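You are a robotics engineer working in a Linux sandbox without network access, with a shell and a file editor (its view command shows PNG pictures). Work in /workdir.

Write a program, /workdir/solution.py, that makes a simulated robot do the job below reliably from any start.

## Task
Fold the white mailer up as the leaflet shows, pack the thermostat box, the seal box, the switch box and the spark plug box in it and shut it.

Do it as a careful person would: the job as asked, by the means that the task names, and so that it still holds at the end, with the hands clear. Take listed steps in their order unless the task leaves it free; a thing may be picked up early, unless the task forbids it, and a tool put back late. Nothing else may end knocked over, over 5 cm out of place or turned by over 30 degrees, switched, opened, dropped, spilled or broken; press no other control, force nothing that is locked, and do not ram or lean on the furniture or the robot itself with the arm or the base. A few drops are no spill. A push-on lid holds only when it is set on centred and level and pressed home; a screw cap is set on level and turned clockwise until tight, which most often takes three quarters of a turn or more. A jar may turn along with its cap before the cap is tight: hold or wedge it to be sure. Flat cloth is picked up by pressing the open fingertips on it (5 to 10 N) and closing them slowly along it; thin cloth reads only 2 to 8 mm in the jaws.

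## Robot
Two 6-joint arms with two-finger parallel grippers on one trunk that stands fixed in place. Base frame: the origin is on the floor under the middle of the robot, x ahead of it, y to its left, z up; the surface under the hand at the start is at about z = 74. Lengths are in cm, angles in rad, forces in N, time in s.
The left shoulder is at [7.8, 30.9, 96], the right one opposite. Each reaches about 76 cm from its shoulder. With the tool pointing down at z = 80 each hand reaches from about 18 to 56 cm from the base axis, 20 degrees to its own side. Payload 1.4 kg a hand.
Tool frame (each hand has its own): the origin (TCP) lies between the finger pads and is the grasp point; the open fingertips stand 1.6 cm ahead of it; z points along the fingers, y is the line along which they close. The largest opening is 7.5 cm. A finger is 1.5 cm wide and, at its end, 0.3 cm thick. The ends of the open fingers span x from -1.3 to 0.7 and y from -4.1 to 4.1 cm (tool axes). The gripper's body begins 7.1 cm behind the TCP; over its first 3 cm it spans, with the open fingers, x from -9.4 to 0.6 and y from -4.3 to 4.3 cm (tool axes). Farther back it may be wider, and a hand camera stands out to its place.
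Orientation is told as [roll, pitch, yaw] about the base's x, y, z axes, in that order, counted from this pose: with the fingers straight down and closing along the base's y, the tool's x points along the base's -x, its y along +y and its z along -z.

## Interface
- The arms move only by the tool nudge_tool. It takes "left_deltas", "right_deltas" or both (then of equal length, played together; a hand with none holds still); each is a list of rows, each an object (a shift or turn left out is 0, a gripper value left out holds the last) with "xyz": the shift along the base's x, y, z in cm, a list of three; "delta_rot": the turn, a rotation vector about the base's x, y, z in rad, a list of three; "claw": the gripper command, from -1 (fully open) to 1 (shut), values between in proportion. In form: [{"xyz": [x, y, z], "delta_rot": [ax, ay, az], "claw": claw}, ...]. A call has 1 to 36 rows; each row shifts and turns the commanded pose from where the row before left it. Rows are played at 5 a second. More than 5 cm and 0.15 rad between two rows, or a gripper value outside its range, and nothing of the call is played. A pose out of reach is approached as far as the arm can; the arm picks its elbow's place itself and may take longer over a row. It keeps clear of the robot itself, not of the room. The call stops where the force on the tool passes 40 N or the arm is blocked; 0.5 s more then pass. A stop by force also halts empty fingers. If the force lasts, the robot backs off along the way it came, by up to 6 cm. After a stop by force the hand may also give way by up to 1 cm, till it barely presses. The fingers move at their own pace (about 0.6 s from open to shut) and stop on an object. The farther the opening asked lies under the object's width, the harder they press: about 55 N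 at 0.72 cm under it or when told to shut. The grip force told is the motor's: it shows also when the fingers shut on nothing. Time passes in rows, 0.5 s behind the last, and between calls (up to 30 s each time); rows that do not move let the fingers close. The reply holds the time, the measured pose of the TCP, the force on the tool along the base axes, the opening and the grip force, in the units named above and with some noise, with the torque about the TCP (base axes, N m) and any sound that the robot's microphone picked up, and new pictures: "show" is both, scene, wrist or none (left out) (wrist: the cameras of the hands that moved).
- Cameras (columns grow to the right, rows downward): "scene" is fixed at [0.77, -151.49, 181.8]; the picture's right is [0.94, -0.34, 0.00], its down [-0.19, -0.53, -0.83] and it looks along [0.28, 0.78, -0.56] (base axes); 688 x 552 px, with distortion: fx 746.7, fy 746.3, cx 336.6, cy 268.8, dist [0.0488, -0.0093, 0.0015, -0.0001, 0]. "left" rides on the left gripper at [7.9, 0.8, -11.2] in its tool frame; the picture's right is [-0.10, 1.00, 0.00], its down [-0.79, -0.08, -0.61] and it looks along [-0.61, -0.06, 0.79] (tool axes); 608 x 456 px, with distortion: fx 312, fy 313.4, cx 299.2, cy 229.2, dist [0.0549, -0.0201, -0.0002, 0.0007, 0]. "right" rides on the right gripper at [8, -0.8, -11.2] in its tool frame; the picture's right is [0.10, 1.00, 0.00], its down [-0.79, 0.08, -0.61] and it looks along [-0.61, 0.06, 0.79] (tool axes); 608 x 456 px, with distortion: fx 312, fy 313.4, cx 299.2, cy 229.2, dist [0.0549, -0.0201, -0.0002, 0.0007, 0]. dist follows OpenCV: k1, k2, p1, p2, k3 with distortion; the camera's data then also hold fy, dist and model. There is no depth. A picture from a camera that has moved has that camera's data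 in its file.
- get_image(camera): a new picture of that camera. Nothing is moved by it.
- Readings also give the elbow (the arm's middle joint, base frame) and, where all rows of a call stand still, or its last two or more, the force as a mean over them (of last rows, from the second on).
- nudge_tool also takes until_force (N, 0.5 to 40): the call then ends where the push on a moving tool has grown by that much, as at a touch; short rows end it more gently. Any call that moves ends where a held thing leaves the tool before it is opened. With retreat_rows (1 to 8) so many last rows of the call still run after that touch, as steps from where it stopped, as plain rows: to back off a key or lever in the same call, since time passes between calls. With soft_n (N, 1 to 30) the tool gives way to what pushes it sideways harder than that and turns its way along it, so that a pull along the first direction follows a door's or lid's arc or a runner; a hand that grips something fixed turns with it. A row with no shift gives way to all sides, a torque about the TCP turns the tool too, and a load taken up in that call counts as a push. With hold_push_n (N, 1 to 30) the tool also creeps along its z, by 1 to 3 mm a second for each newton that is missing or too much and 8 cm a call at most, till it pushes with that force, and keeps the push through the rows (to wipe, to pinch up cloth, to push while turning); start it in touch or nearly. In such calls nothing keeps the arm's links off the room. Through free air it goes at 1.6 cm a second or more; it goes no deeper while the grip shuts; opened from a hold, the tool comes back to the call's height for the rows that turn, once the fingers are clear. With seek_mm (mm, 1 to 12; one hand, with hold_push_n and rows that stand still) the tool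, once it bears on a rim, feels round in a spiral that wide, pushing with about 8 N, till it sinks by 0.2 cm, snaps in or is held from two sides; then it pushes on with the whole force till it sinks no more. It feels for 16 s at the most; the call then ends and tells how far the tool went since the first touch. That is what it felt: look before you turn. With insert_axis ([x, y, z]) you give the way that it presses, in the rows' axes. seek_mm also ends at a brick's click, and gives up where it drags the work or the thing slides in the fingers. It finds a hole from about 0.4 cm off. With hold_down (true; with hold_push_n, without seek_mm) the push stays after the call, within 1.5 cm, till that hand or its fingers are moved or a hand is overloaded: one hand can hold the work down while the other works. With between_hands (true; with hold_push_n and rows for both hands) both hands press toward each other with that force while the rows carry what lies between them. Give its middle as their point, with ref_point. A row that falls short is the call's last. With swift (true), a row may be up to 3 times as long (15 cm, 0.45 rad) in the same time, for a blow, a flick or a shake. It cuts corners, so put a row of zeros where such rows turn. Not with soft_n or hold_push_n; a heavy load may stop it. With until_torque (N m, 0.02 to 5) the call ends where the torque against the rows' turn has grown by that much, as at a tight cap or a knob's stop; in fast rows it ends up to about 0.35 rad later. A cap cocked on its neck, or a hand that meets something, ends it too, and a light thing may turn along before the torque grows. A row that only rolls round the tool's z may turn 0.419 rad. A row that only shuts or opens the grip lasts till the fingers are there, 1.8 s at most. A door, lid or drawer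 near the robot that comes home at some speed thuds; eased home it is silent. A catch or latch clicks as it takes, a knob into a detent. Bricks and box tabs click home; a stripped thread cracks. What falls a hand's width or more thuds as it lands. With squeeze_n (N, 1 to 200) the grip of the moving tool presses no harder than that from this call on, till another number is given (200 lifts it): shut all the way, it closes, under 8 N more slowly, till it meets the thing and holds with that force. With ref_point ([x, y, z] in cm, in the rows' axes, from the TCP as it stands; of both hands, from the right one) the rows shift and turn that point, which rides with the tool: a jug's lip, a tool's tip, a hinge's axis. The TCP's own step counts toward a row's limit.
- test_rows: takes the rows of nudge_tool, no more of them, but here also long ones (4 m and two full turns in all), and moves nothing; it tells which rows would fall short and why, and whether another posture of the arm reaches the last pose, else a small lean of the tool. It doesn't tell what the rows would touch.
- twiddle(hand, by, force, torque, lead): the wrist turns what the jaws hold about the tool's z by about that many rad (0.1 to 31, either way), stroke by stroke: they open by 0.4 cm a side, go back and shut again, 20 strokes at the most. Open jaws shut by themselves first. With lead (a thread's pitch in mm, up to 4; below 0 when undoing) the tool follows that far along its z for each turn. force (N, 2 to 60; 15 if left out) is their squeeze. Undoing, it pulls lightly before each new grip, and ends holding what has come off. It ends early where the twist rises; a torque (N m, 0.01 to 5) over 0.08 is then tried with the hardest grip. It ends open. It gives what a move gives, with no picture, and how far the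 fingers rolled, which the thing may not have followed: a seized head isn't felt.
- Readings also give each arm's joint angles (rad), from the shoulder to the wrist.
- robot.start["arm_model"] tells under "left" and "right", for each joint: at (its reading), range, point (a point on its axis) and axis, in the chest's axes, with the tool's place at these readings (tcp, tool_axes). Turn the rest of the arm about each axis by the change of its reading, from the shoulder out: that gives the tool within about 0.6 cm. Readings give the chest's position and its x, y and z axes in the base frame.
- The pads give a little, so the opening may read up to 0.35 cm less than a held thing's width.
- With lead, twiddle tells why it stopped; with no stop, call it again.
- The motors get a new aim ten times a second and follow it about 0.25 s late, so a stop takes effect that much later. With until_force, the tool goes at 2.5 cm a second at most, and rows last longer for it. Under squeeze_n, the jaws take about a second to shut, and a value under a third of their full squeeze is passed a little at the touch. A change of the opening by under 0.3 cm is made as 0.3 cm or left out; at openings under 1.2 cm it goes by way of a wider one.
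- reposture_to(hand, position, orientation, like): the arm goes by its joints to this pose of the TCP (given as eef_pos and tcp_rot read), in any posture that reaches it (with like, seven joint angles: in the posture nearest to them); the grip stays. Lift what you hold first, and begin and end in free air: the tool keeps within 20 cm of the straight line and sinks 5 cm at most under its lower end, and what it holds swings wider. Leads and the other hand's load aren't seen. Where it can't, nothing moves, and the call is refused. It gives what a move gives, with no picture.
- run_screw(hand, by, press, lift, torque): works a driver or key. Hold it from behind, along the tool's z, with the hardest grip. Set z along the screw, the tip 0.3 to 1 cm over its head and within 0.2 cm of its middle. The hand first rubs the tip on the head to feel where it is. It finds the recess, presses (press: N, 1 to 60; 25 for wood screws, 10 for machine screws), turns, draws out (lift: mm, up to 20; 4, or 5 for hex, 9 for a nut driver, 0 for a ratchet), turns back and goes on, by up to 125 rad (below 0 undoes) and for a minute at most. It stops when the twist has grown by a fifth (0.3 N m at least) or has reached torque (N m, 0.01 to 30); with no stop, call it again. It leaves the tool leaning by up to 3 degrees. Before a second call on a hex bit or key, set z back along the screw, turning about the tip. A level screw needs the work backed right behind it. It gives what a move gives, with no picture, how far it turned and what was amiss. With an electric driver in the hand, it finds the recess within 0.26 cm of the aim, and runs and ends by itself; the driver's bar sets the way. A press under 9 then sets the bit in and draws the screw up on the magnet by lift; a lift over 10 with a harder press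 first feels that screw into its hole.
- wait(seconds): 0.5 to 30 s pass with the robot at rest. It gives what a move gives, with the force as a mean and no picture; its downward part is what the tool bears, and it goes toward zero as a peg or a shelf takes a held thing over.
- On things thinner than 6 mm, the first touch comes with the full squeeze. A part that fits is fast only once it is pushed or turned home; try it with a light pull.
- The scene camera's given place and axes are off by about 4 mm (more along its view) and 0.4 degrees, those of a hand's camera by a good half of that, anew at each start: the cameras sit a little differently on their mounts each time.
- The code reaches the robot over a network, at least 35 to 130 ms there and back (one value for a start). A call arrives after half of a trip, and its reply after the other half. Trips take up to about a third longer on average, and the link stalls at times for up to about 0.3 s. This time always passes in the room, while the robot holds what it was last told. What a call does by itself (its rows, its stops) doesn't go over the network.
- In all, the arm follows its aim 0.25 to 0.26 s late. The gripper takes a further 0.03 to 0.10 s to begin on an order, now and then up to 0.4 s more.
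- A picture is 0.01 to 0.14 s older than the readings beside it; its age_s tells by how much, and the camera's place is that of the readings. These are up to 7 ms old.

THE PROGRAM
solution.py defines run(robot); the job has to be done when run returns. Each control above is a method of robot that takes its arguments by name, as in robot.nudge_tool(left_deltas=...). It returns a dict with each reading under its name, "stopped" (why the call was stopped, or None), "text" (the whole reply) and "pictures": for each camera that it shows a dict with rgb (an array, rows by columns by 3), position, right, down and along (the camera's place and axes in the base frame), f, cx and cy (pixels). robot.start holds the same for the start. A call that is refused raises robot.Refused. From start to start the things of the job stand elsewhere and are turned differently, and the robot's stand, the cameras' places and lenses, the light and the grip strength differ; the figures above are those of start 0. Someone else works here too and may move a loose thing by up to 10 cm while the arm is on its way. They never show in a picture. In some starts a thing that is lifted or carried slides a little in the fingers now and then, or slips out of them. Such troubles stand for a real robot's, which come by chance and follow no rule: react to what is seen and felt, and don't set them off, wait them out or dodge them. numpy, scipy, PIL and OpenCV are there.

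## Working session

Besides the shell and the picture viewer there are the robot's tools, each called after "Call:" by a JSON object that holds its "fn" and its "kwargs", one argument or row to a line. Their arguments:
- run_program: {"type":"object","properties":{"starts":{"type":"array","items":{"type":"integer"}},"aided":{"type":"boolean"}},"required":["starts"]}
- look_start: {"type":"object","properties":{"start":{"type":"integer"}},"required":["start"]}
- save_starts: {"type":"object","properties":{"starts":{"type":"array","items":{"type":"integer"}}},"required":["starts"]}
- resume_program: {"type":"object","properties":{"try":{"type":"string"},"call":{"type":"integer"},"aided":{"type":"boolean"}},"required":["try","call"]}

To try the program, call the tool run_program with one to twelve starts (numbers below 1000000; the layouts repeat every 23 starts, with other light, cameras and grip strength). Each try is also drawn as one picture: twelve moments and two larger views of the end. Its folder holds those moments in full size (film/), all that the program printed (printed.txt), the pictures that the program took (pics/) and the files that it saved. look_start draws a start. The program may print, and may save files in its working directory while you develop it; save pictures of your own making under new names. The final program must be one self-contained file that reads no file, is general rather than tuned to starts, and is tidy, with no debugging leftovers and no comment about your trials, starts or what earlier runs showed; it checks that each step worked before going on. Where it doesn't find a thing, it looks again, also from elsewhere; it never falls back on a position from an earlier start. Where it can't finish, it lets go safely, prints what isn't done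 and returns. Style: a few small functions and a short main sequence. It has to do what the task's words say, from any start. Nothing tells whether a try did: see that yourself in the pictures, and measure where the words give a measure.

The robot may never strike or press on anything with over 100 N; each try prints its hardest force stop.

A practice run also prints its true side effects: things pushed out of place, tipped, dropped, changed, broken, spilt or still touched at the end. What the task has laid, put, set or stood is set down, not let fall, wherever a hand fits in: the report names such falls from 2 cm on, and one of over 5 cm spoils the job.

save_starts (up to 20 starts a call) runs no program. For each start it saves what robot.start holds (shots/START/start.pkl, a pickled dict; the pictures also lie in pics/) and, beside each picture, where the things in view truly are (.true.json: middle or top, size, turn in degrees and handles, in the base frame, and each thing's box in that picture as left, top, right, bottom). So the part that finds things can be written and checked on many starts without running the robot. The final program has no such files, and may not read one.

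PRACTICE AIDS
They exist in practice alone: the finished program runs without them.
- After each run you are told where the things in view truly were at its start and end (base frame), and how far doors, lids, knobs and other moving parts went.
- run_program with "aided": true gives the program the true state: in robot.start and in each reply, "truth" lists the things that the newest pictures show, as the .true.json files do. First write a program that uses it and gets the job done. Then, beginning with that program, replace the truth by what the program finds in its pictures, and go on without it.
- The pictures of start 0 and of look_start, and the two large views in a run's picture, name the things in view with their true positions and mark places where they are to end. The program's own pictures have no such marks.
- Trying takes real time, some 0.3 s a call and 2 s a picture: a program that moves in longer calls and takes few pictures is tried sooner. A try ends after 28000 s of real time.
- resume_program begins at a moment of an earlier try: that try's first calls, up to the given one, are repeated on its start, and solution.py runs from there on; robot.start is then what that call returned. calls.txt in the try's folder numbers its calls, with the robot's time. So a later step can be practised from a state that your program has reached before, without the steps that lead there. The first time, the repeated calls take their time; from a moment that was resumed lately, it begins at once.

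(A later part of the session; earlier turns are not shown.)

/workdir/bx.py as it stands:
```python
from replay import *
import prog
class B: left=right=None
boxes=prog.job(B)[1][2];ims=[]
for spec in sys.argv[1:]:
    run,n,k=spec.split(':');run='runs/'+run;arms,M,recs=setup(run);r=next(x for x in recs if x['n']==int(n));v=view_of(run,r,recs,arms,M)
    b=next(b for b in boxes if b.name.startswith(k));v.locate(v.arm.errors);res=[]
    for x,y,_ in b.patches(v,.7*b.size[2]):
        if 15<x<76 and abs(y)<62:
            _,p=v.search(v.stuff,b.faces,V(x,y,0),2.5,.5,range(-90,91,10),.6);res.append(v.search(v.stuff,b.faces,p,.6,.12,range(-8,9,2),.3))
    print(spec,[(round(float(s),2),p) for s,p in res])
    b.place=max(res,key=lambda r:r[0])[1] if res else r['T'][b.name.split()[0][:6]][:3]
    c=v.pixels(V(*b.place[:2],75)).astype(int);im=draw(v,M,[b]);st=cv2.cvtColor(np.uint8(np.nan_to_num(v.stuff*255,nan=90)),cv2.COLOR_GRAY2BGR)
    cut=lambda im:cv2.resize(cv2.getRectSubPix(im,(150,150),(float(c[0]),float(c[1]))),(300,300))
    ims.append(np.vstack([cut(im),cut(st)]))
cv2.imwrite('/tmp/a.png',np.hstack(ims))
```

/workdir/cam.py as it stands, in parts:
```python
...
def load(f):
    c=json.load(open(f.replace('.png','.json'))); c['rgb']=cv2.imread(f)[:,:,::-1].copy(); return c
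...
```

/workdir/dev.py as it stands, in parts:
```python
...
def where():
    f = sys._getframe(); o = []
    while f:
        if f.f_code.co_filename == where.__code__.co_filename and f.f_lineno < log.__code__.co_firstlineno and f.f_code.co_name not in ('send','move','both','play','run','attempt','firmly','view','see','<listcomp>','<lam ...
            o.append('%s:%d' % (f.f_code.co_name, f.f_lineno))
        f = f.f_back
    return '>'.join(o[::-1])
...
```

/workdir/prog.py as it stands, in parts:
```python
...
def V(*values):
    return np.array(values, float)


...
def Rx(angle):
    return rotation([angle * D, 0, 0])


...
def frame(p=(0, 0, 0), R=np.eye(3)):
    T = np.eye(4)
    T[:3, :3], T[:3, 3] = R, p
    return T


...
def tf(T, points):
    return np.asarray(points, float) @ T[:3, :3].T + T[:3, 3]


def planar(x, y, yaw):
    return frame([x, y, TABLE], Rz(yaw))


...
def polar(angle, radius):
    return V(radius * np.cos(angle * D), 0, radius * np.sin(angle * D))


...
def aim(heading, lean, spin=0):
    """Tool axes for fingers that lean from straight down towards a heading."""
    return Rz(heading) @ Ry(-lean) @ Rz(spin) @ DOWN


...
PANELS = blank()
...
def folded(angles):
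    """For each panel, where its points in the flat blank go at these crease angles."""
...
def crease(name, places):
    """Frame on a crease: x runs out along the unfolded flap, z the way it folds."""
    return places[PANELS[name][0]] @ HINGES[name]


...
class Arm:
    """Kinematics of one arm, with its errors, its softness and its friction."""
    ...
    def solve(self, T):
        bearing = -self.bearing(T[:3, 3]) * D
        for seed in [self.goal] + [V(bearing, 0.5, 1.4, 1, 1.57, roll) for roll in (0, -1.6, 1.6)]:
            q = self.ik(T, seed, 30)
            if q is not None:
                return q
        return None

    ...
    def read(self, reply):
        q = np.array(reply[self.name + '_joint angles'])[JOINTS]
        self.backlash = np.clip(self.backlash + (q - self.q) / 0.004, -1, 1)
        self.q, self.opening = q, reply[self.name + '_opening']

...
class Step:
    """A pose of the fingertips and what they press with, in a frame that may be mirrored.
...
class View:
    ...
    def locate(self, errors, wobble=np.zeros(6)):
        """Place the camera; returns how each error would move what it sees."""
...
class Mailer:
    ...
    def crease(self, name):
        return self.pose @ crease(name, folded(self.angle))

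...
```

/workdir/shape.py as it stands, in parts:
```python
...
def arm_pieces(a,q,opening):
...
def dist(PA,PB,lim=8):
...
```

View /tmp/a.png

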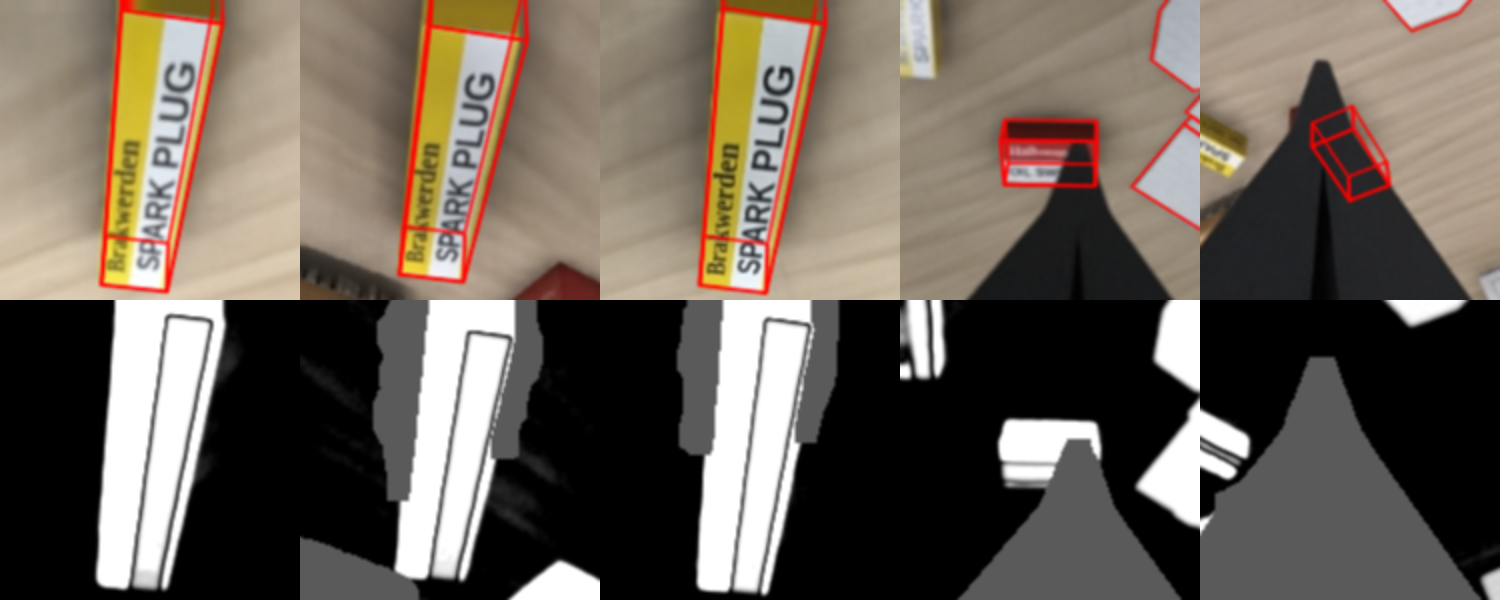

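```bash
cd /workdir && cat ev.py | cut -c1-200; python3 ev.py 058_start5 058_start0 > /tmp/ev0.txt; cat > sub.py <<'E'
def sub(f,a,b):
    f='/workdir/src/'+{'1':'1_base','2':'2_arms','3':'3_see','4':'4_room','5':'5_fold','6':'6_pack','7':'7_main'}[str(f)]+'.py'
    s=open(f).read();assert s.count(a)==1,(f,a,s.count(a));open(f,'w').write(s.replace(a,b))
E
python3 - <<'E'
from sub import sub
sub(3,"""        dark = cv2.morphologyEx(dark.astype(np.uint8), cv2.MORPH_OPEN, np.ones((5, 5)))
        hidden = cv2.dilate(dark, np.ones((7, 7))) > 0
        self.locate(arm.errors)
        if arm.table_tint is None:
            table = self.table(35, 65, 50) & ~hidden
            table &= blue < np.percentile(blue[table], 15) + 0.03
            arm.table_tint = np.median(blue[table]), np.median(green[table])
        self.blue = np.where(hidden, np.nan, blue - arm.table_tint[0]).astype(np.float32)
        self.green = green - arm.table_tint[1]
        printed = cv2.dilate(np.uint8((self.blue > 0.33) | (abs(self.green) > 0.08)), np.ones((7, 7))) > 0
        self.card = np.where(printed, np.nan, np.clip((self.blue - 0.01) / 0.11, -0.1, 1.2))
        self.stuff = np.clip((np.hypot(self.blue - 0.01, 1.3 * self.green) - 0.03) / 0.09, 0, 1)
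""","""        self.locate(arm.errors)
        if arm.table_tint is None:
            table = self.table(35, 65, 50) & ~grown(dark)
            table &= blue < np.percentile(blue[table], 15) + 0.03
            arm.table_tint = np.median(blue[table]), np.median(green[table])
        blue, self.green = blue - arm.table_tint[0], green - arm.table_tint[1]
        shadow = cv2.blur(blue, (5, 5)) < 0.05
        hidden = grown(cv2.morphologyEx(np.uint8(dark & ~shadow), cv2.MORPH_OPEN, np.ones((5, 5))))
        stuff = np.clip((np.hypot(blue - 0.01, 1.3 * self.green) - 0.03) / 0.09, 0, 1)
        self.stuff = np.where(hidden, np.nan, cv2.morphologyEx(stuff, cv2.MORPH_CLOSE, np.ones((3, 3))))
        self.blue = np.where(hidden, np.nan, blue)
        printed = grown((self.blue > 0.33) | (abs(self.green) > 0.08))
        self.card = np.where(printed, np.nan, np.clip((self.blue - 0.01) / 0.11, -0.1, 1.2))
""")
sub(3,"""def rim(""",'''def grown(mask):
    return cv2.dilate(np.uint8(mask), np.ones((7, 7))) > 0


def rim(''')
E
./build; python3 bx.py 058_start1:145:sp 058_start3:185:sp 058_start4:156:sp 058_start1:39:sw;  python3 ev.py 058_start5 058_start0 > /tmp/ev1.txt; paste <(cut -c1-100 /tmp/ev0.txt) <(cut -c40-100 /tmp/ev1.txt); CARD=card python3 replay.py 058_start5 407,516
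```

```text
import sys,collections
from replay import *
out=collections.defaultdict(list)
for run in sys.argv[1:]:
    run=glob.glob('runs/'+run+'*')[0];arms,M,recs=setup(run)
    for r in recs:
        w=r['where']
        if 'scan' in w or 'pick' in w or r['n']<4 or 'M' not in r['T']: continue
        if 'survey' in w and r['n']%3: continue
        v=view_of(run,r,recs,arms,M)
        t=r['T']['M'][:3];e0=M.place-t;e0[2]=wrap(e0[2])
        if abs(e0[:2]).max()>3: continue
        sh,st,cov=M.fit(v,M.place,M.cov);e=(st[48:51]-t) if st is not None else e0;e[2]=wrap(e[2])
        key='>'.join(x.split(':')[0] for x in w.split('>') if not x.startswith(('approach','position','fold_ears')))
        out[key].append((sh,*e))
for k,a in out.items():
    a=np.array(a);print('%-34s n%3d share min %.2f med %.2f  err %s sd %s'%(k,len(a),a[:,0].min(),np.median(a[:,0]),a[:,1:].mean(0),a[:,1:].std(0)))
058_start1:145:sp [(0.71, array([ 35.84, -31.99, -34.  ]))]
058_start3:185:sp [(0.76, array([ 49.97, -39.33,  24.  ])), (0.26, array([68.74, 29.97,  8.  ]))]
058_start4:156:sp [(0.82, array([ 37.12, -47.21, -30.  ]))]
058_start1:39:sw [(0.59, array([ 48.15, -30.53,  60.  ]))]
survey                             n  8 share min 0.82 med 0.86  err [-0.59 -0.02 -0.57] sd [0.38 0.	 share min 0.82 med 0.86  err [-0.59 -0.02 -0.57] sd [0.38 0.
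drag                               n 10 share min 0.70 med 0.82  err [-0.65 -0.28 -0.54] sd [0.42 0.	 share min 0.70 med 0.82  err [-0.65 -0.28 -0.54] sd [0.42 0.
fold_back>peel                     n  6 share min 0.79 med 0.80  err [-0.54 -0.28 -0.37] sd [0.49 0.	 share min 0.77 med 0.80  err [-0.54 -0.28 -0.37] sd [0.49 0.
fold_back                          n  2 share min 0.83 med 0.83  err [-0.72 -0.16 -0.54] sd [0.57 0.	 share min 0.82 med 0.82  err [-0.79 -0.16 -0.63] sd [0.54 0.
fold_back>slide_under              n  2 share min 0.81 med 0.82  err [-0.78 -0.22 -0.34] sd [0.43 0.	 share min 0.83 med 0.84  err [-0.76 -0.22 -0.36] sd [0.42 0.
fold_front                         n  3 share min 0.83 med 0.87  err [-0.88 -0.34 -0.73] sd [0.48 0.	 share min 0.83 med 0.87  err [-0.88 -0.35 -0.71] sd [0.48 0.
fold_front>slide_under             n  3 share min 0.74 med 0.75  err [-1.29  0.09 -0.85] sd [0.86 0.	 share min 0.77 med 0.78  err [-1.3   0.07 -0.74] sd [0.86 0.
fold_side>take_front               n  2 share min 0.85 med 0.86  err [-0.59 -0.32 -0.16] sd [0.45 0.	 share min 0.85 med 0.87  err [-0.56 -0.34 -0.09] sd [0.48 0.
fold_side                          n  2 share min 0.84 med 0.86  err [-1.05 -0.7  -1.47] sd [0.08 0.	 share min 0.89 med 0.90  err [-1.08 -0.71 -1.34] sd [0.06 0.
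fold_side>fold_in                  n  4 share min 0.51 med 0.68  err [-0.8  -0.72 -0.97] sd [0.06 0.	 share min 0.64 med 0.74  err [-0.77 -0.73 -0.98] sd [0.08 0.
fold_side>roll                     n  2 share min 0.83 med 0.86  err [-1.11 -0.74 -0.83] sd [0.01 0.	 share min 0.84 med 0.86  err [-1.11 -0.73 -0.81] sd [0.01 0.
fold_side>take_wall                n  1 share min 0.75 med 0.75  err [-1.13 -0.76 -0.55] sd [0. 0. 0	 share min 0.73 med 0.73  err [-1.11 -0.71 -0.77] sd [0. 0. 0
pack                               n  4 share min 0.36 med 0.57  err [-0.99 -0.73 -0.48] sd [0.05 0.	 share min 0.53 med 0.61  err [-1.02 -0.74 -0.64] sd [0.05 0.
fold_wing>take_tuck                n  3 share min 0.51 med 0.52  err [-1.07 -0.73 -1.13] sd [0.05 0.	 share min 0.54 med 0.54  err [-1.1  -0.73 -1.05] sd [0.08 0.
fold_wing>fold_in                  n  3 share min 0.00 med 0.07  err [-1.17 -0.69 -1.18] sd [0.15 0.	 share min 0.60 med 0.62  err [-1.26 -0.61 -1.56] sd [0.03 0.
```

View /tmp/a.png

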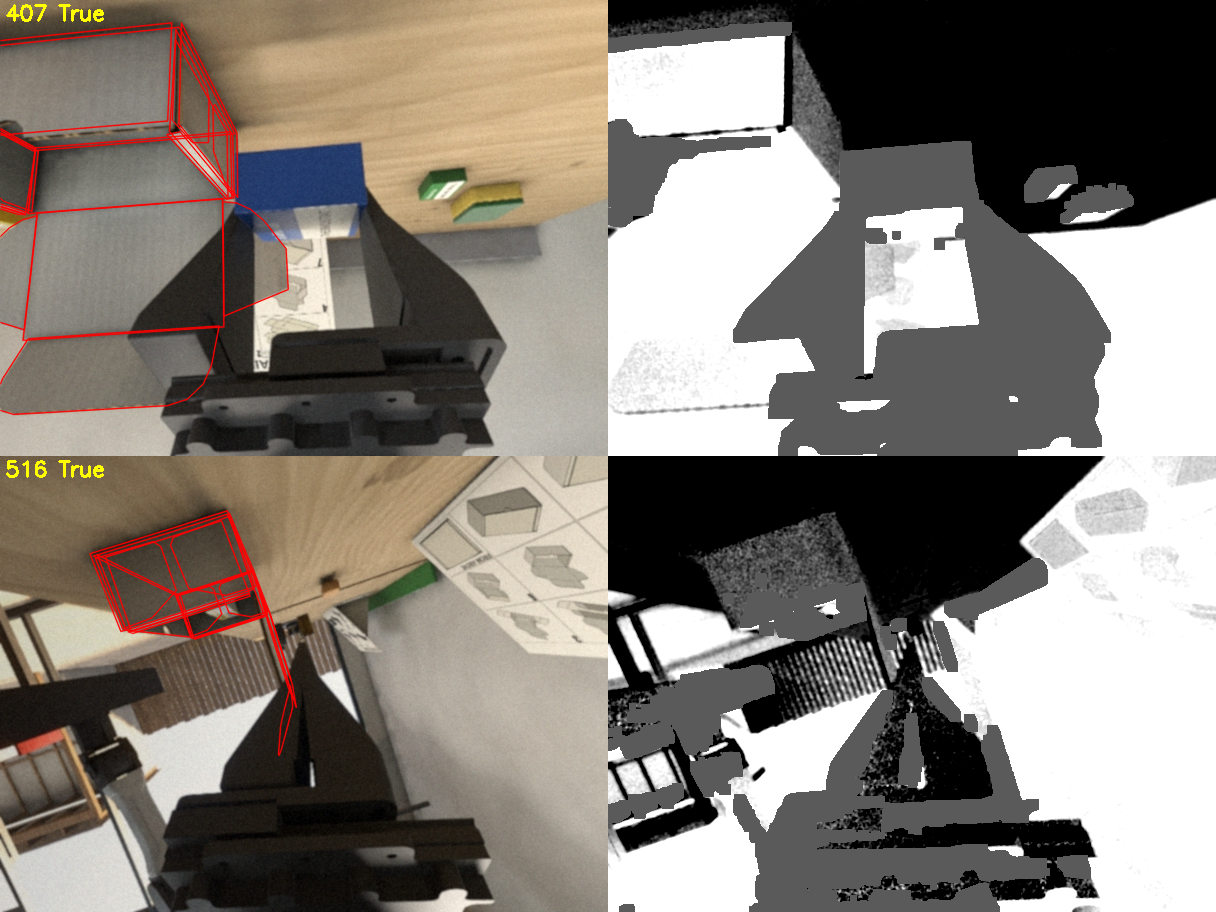

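```bash
cd /workdir && python3 - <<'E'
from sub import sub
sub(3,"""        dark = (light < min(1.3 * gripper, 0.6 * np.median(light[:height // 2]))) & (blue < 0.15) & (abs(green) < 0.09)""",
"""        usual = np.median(light[:height // 2])
        dark = (light < min(1.3 * gripper, 0.6 * usual)) & (blue < 0.15) & (abs(green) < 0.09)""")
sub(3,"shadow = cv2.blur(blue, (5, 5)) < 0.05","shadow = (cv2.blur(blue, (5, 5)) < 0.05) & (light > 0.27 * usual)")
sub(3,"best = 0.62, None","best = 0.56, None")
E
./build; python3 bx.py 058_start3:185:sp 058_start4:156:sp; python3 ev.py 058_start5 | tail -7 | cut -c1-70; W=200 ./L 058 4 '^72 ' '^77 '| cut -c1-170; ./L 058 5 '^## 3' 'NOT OK' | cut -c1-150;  ./L 058 3 '^50 ' '^54 '| cut -c1-150
```

```text
058_start3:185:sp [(0.76, array([ 49.97, -39.33,  24.  ])), (0.26, array([68.74, 29.97,  8.  ]))]
058_start4:156:sp [(0.82, array([ 37.12, -47.21, -30.  ]))]
fold_side                          n  2 share min 0.89 med 0.90  err [
fold_side>fold_in                  n  4 share min 0.59 med 0.70  err [
fold_side>roll                     n  2 share min 0.84 med 0.87  err [
fold_side>take_wall                n  1 share min 0.73 med 0.73  err [
pack                               n  4 share min 0.53 med 0.61  err [
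fold_wing>take_tuck                n  3 share min 0.54 med 0.54  err [
fold_wing>fold_in                  n  3 share min 0.60 med 0.62  err [
72   see r look:812 0.89 ok err(-0.75 0.72 1.3) sd 0.18 
73 drag:990>travel L(-2.8 -9.2 7.2)e(-0.0 0.1 -0.1)F(2 -5 1)o0.00 R(3.7 12.1 7.3)e(0.1 0.2 0.0)F(4 -3 0)o0.00
74   see l drag:991 0.87 ok err(-0.74 0.70 1.3) sd 0.18 
75   see r drag:991 0.87 ok err(-0.88 0.57 1.1) sd 0.16 
76 drag:993 L(-2.7 -9.9 -0.0)e(0.2 -0.6 -0.3)F(0 2 16)o0.00 R(3.8 12.0 0.2)e(0.5 0.1 -0.1)F(-2 -0 16)o0.00
77 drag:995 L(-7.6 -17.5 0.1)e(-0.1 -1.9 -0.2)F(0 -1 0)o0.00 R(10.1 -1.3 0.5)e(0.6 -0.0 0.2)F(3 -1 2)o0.00 | M(41.0 -5.2 -175 z0.2 t0) >>['stops so far: 1, the hardest at
## 3 fold the front wall (call 234)
235 approach>travel R(-4.2 -2.5 25.9)e(-0.2 -0.5 -0.1)F(-3 3 -2)o0.00
236   see r approach 0.87 ok err(-1.19 -0.60 -1.0) sd 0.19 
237 fold_front:1127 R(-1.3 1.7 1.0)e(-0.3 0.4 -0.3)F(1 -1 1)o0.00 | M(42.5 -5.2 179 z0.1 t0) B=80 
238 fold_front:1128 R(-1.5 0.9 0.1)e(-0.5 -0.4 -0.2)F(-1 1 18)o0.00
239 slide_under>approach>travel L(1.4 -14.4 6.8)e(-0.1 -0.4 -0.4)F(-1 -1 1)o0.00
240   see l slide_under>approach 0.75 ok err(-2.33 0.76 -1.4) sd 0.22 back 87/80
241 slide_under L(1.4 -12.1 0.5)e(-0.1 -0.1 0.0)F(-2 -1 3)o0.00
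242 slide_under L(1.4 -9.8 0.5)e(-0.1 -0.0 -0.0)F(-1 -2 2)o0.00
243 sweep L(1.8 -8.3 3.9)e(0.3 0.6 1.0)F(2 1 -2)o0.00
244 sweep L(1.3 -5.8 5.0)e(-0.2 0.4 0.3)F(-1 0 -2)o0.00
245 sweep L(1.4 -3.4 4.6)e(-0.1 0.1 0.1)F(-2 -2 2)o0.00
246 sweep L(1.4 -1.7 3.3)e(-0.1 -0.0 0.1)F(-3 -2 2)o0.00
247 sweep L(1.5 -1.4 2.9)e(-0.0 -0.0 0.1)F(-2 -2 2)o0.00
248 sweep>wait
249 fold_front:1131 L(2.1 -14.3 12.1)e(0.6 -0.2 -0.0)F(1 1 -2)o0.00
250 fold_front:1133 R(-3.5 -2.8 26.5)e(0.5 -0.8 0.5)F(-2 4 -2)o0.00 | T=33 
252   see l look:812 0.59/0.59 ok err(-1.30 -0.43 -0.8) sd 0.23 front 82/22 +front ear -5/0 -front ear -10/0
253   see r look:812 0.84 ok err(-1.24 -0.52 -0.6) sd 0.18 front 45/22 lid 5/0 tuck 40/33 +front ear -10/0 -front ear -13/0
  JUDGE front 45 -> 20 true 21.7
252   see l look:812 0.83 ok err(-1.21 -0.53 -0.6) sd 0.17 -front ear -16/0 -wing -4/0
253   see r look:812 0.88 ok err(-1.19 -0.55 -0.6) sd 0.16 tuck 46/33 +front ear -4/0 -front ear -16/0 -wing -8/0
NOT OK fold the front wall
50   box thermo pick:887 ok err(-1.11 -0.79 0)
51 pick:889 L(17.3 -8.6 0.9)e(0.0 0.2 0.1)F(0 -1 2)o7.50
52 pick:890>grip L(17.3 -8.6 0.8)e(0.1 0.2 0.0)F(1 1 2)o5.54
53 pick:894>rise L(17.0 -9.3 5.4)e(-0.2 -0.6 0.4)F(0 0 -2)o5.54 | thermo(52.8 24.5 -96 z5.9 t1) 
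54 set_down:904>travel L(37.3 -6.8 5.4)e(-6.5 -3.5 0.4)F(-0 0 1)o2.42 | thermo(48.7 33.5 -78 z1.3 t0) >>['stopped in row 8 (left hand): the held thing
```

```bash
cd /workdir && cat shape.py | cut -c1-210; sed -n '60,200p' mock.py | cut -c1-200 | grep -n "def \|prog\.\|EVERY" | head -30; for s in 0 2 5; do grep -h -A2 'fold_front:1127' runs/058_start$s/log.txt | grep 'fold_front:1127' | cut -c1-130; done; grep -h 'fold_front:11' runs/052_start9/log.txt | head -4 | cut -c1-190
```

```text
from prog import *
from scipy.spatial import ConvexHull, cKDTree
import itertools
def box(x,y,z): return np.array(list(itertools.product(x,y,z)),float)
def cyl(a,b,r,n=12):
    a,b=np.array(a,float),np.array(b,float);d=(b-a)/np.linalg.norm(b-a);u=np.cross(d,[.3,.5,.81]);u/=np.linalg.norm(u);v=np.cross(d,u)
    return np.array([p+r*(np.cos(t)*u+np.sin(t)*v) for p in (a,b) for t in np.arange(n)*2*np.pi/n])
def finger():
    lv=[(1.6,-.4,.3,.3),(0,-2,.62,.45),(-1.2,-3.2,.9,.5),(-3.2,-5.6,1.5,.6),(-4.6,-9.4,1.9,1.2),(-6.4,-9.4,2.3,1.4)]
    S=[np.array([(.7,0,z),(.7,t,z),(max(x,-2.2),t,z),(x,t2,z),(x,0,z)]) for z,x,t,t2 in lv]
    return [np.vstack([a,b]) for a,b in zip(S,S[1:])]
def hand_pieces(opening,name='right'):
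    P={}
    for sg in (1,-1):
        for i,f in enumerate(finger()): P['f%d%+d'%(i,sg)]=(f+[0,opening/2,0])*[1,sg,1]
    P['rack']=box((-6,.6),(-opening/2-2,opening/2+2),(-7.2,-6.3))
    P['rail']=box((-9.4,.6),(-4.3,4.3),(-8.5,-7.1))
    P['motor']=cyl((-4.4,0,-8.5),(-4.4,0,-19),2.9)
    P['blk']=box((-9.4,-7.2),(-1.2,1.2),(-10.5,-8.5))
    y=-.8 if name=='right' else .8
    P['cam']=box((-1,1),(-1,1),(-1,1))@Ry(-38).T+[8.6,y,-12]
    P['stalk']=cyl((-2,0,-12),(8,y,-12),.45,4)
    return P
def arm_pieces(a,q,opening):
    T,P,A=a.chain(q);out={k:tf(T,v) for k,v in hand_pieces(opening,a.name).items()}
    w=T[:3,3]+T[:3,:3]@[-4.4,0,-16.65]     # wrist centre
    d5=P[4]-w;d5/=np.linalg.norm(d5)
    out['m5']=cyl(w+d5*3,w+d5*8.5,2.9)
    up=P[3]-w;up/=np.linalg.norm(up)
    out['m4']=cyl(P[3]-A[3]*3.3,P[3]+A[3]*3.3,3.1)
    out['l4']=cyl(P[3],w+d5*5+up*2,2.2)
    out['fore']=cyl(P[3],P[2]+np.cross(A[2],P[2]-P[3])/np.linalg.norm(P[2]-P[3])*6,2.6)
    out['elbow']=cyl(P[2]-A[2]*4.5,P[2]+A[2]*4.5,4)
    out['upper']=cyl(P[1],P[2],3)
    return out
def gjk(A,B):
    v=A[0]-B[0];S=v[None]
    for it in range(40):
        w=A[np.argmin(A@v)]-B[np.argmax(B@v)]
        if v@v-v@w<1e-3*np.sqrt(v@v)+1e-9: break
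        S=np.vstack([S,w]);best=None;n=len(S)
        for k in range(n):
            for c in itertools.combinations(range(n-1),k):
                X=S[list(c)+[n-1]]
                if k==0: lam=np.ones(1)
                else:
                    E=X[:-1]-X[-1]
                    try: l=np.linalg.solve(E@E.T,-E@X[-1])
                    except: continue
                    lam=np.r_[l,1-l.sum()]
                if lam.min()<-1e-9: continue
                p=lam@X
                if best is None or p@p<best[0]@best[0]: best=(p,X)
        v,S=best
        if v@v<1e-8 or len(S)==4: return 0.
    return np.sqrt(v@v)
def dist(PA,PB,lim=8):
    c=[]
    SA={k:(v.mean(0),np.linalg.norm(v-v.mean(0),axis=1).max()) for k,v in PA.items()};SB={k:(v.mean(0),np.linalg.norm(v-v.mean(0),axis=1).max()) for k,v in PB.items()}
    for ka,(ca,ra) in SA.items():
        for kb,(cb,rb) in SB.items():
            d=ca-cb;n=np.linalg.norm(d)
            if n-ra-rb<lim: u=d/n;c.append(((PA[ka]@u).min()-(PB[kb]@u).max(),ka,kb))
    best=(lim,None,None)
    for lb,ka,kb in sorted(c):
        if lb>=best[0]: break
        d=gjk(PA[ka],PB[kb])
        if d<best[0]: best=(d,ka,kb)
        if d==0: break
    return best
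BODY={'plate':box((-6,16),(-43,43),(79,85.3))}
12:    def frames(s):
15:            if f.f_code.co_filename.endswith('prog.py'): yield f
17:    def local(s,fn,name): return next((f.f_locals.get(name) for f in s.frames() if f.f_code.co_name==fn),None)
18:    def stack(s): return [(f.f_code.co_name,f.f_lineno) for f in s.frames() if f.f_code.co_name not in('send','move','travel','both','play','run','attempt','firmly')]
19:    def nudge_tool(s,left_deltas=None,right_deltas=None,**kw):
31:    def wait(s,seconds): s.t+=seconds;return s.reply()
32:def simulate(start,every=3,stop=None):
36:    def view(s,arm): r.pics+=1;return None
40:    def rel(bot,arm,by=1.1):
45:    prog.release=rel
46:    def clear(views,p):
50:    prog.clear_radius=clear
53:    def noting(s,q,wrench): o=order(s,q,wrench);memo[o.tobytes()]=q;return o
56:    def sending(s,orders,**kw):
73:    for n in sys.argv[1].split(','): simulate(int(n),int(os.environ.get('EVERY',3)),sys.argv[2] if len(sys.argv)>2 else None)
177 t292 fold_front:1127 L(-1.1 1.3 1.2)e(-0.1 -0.1 -0.1)F(0 -1 3)o0.00 | B=83 
191 t315 fold_front:1127 R(-1.3 1.3 1.1)e(-0.3 -0.0 -0.2)F(0 0 2)o0.00 | B=86 
237 t388 fold_front:1127 R(-1.3 1.7 1.0)e(-0.3 0.4 -0.3)F(1 -1 1)o0.00 | M(42.5 -5.2 179 z0.1 t0) B=80 
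256 t423 fold_front:1127 R(-1.1 1.4 1.1)e(-0.1 0.1 -0.2)F(-0 -1 2)o0.00 |  
```

```bash
cd /workdir && cat > hf.py <<'E'
from shape import *
import pickle
st=pickle.load(open('shots/0/start.pkl','rb'));L,R=Arm(st,'left'),Arm(st,'right')
pose=planar(39.5,3,0)
def panels(ang,names): pl=folded(ang);return {k:tf(pose@pl[k],[(x,y,z) for x,y in PANELS[k][3] for z in (0,.3)]) for k in names}
lid=panels({'back':90,'tuck':25,'+back ear':-28,'-back ear':-28},['back','lid','tuck','+wing','-wing'])
def pieces(a,step):
    q=a.solve(step.T)
    return None if q is None else arm_pieces(a,q,0)
C=pose@crease('front',folded({}))
def folder(shift): return [pieces(R,Step(C@frame([0,shift,0]),polar(t,4.6)-polar(t+90,.45),aim(168,np.interp(t,(60,150),(60,55)),-90))) for t in (90,125,152)]
F={s:folder(s) for s in (1.5,3.5)};wall=panels({'front':148},['front'])
out=[]
for x,y,tilt,h,lean,spin in [(-1,1.3,0,-5,25,5)]+list(itertools.product((-1,-3),(1.3,2),(6,12,18),(-5,),(25,40),(-20,5,30))):
    Rr=Rx(tilt)@aim(h,lean,spin);H=pieces(L,Step(pose,V(x,y,.3),Rr))
    if H is None: continue
    d=dist(H,lid,3);w=dist(H,wall,3)
    f={s:min((dist(H,p,3) for p in F[s]),key=lambda d:d[0]) for s in F}
    out.append((min(d[0],w[0]+.6,max(v[0] for v in f.values())),(x,y,tilt,h,lean,spin),'lid %.1f %s %s'%d,'wall %.1f'%w[0],['%.1f %s %s'%v for v in f.values()]))
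print(out[0][1:])
for o in sorted(out,key=lambda o:-o[0])[:12]: print(*o[1:])
E
python3 hf.py
```

```text
((-1, 1.3, 0, -5, 25, 5), 'lid 0.0 motor tuck', 'wall 0.6', ['1.9 f1-1 f0+1', '3.0 None None'])
(-1, 1.3, 12, -5, 25, 5) lid 0.8 rail lid wall 0.0 ['0.8 rail rail', '0.8 rail rail']
(-1, 1.3, 12, -5, 40, -20) lid 0.7 rail lid wall 0.0 ['0.4 f4-1 rail', '1.1 f3-1 f4+1']
(-1, 1.3, 18, -5, 40, -20) lid 1.6 rail lid wall 0.0 ['0.0 f3-1 f3+1', '0.6 f3-1 f4+1']
(-1, 1.3, 18, -5, 40, 5) lid 1.1 rail lid wall 0.0 ['0.0 rail rail', '1.3 rail rail']
(-1, 2, 18, -5, 40, -20) lid 0.9 rail lid wall 0.0 ['0.3 f3-1 f3+1', '0.8 f3-1 f4+1']
(-3, 1.3, 12, -5, 25, 5) lid 0.8 rail lid wall 0.0 ['0.8 rail rail', '0.8 rail rail']
(-3, 1.3, 12, -5, 40, -20) lid 0.7 rail lid wall 0.0 ['1.1 f3-1 f4+1', '2.2 rail cam']
(-3, 1.3, 18, -5, 40, -20) lid 1.6 rail lid wall 0.0 ['0.6 f3-1 f4+1', '1.5 rail stalk']
(-3, 1.3, 18, -5, 40, 5) lid 1.1 rail -wing wall 0.0 ['1.3 rail rail', '3.0 None None']
(-3, 2, 18, -5, 40, -20) lid 0.9 rail lid wall 0.0 ['0.8 f3-1 f4+1', '2.1 rail cam']
(-1, 2, 18, -5, 25, 5) lid 0.9 rail lid wall 0.2 ['0.6 rail rail', '0.2 rail rail']
(-3, 2, 18, -5, 25, 5) lid 0.9 rail lid wall 0.2 ['0.2 rail rail', '0.4 rail rail']
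```

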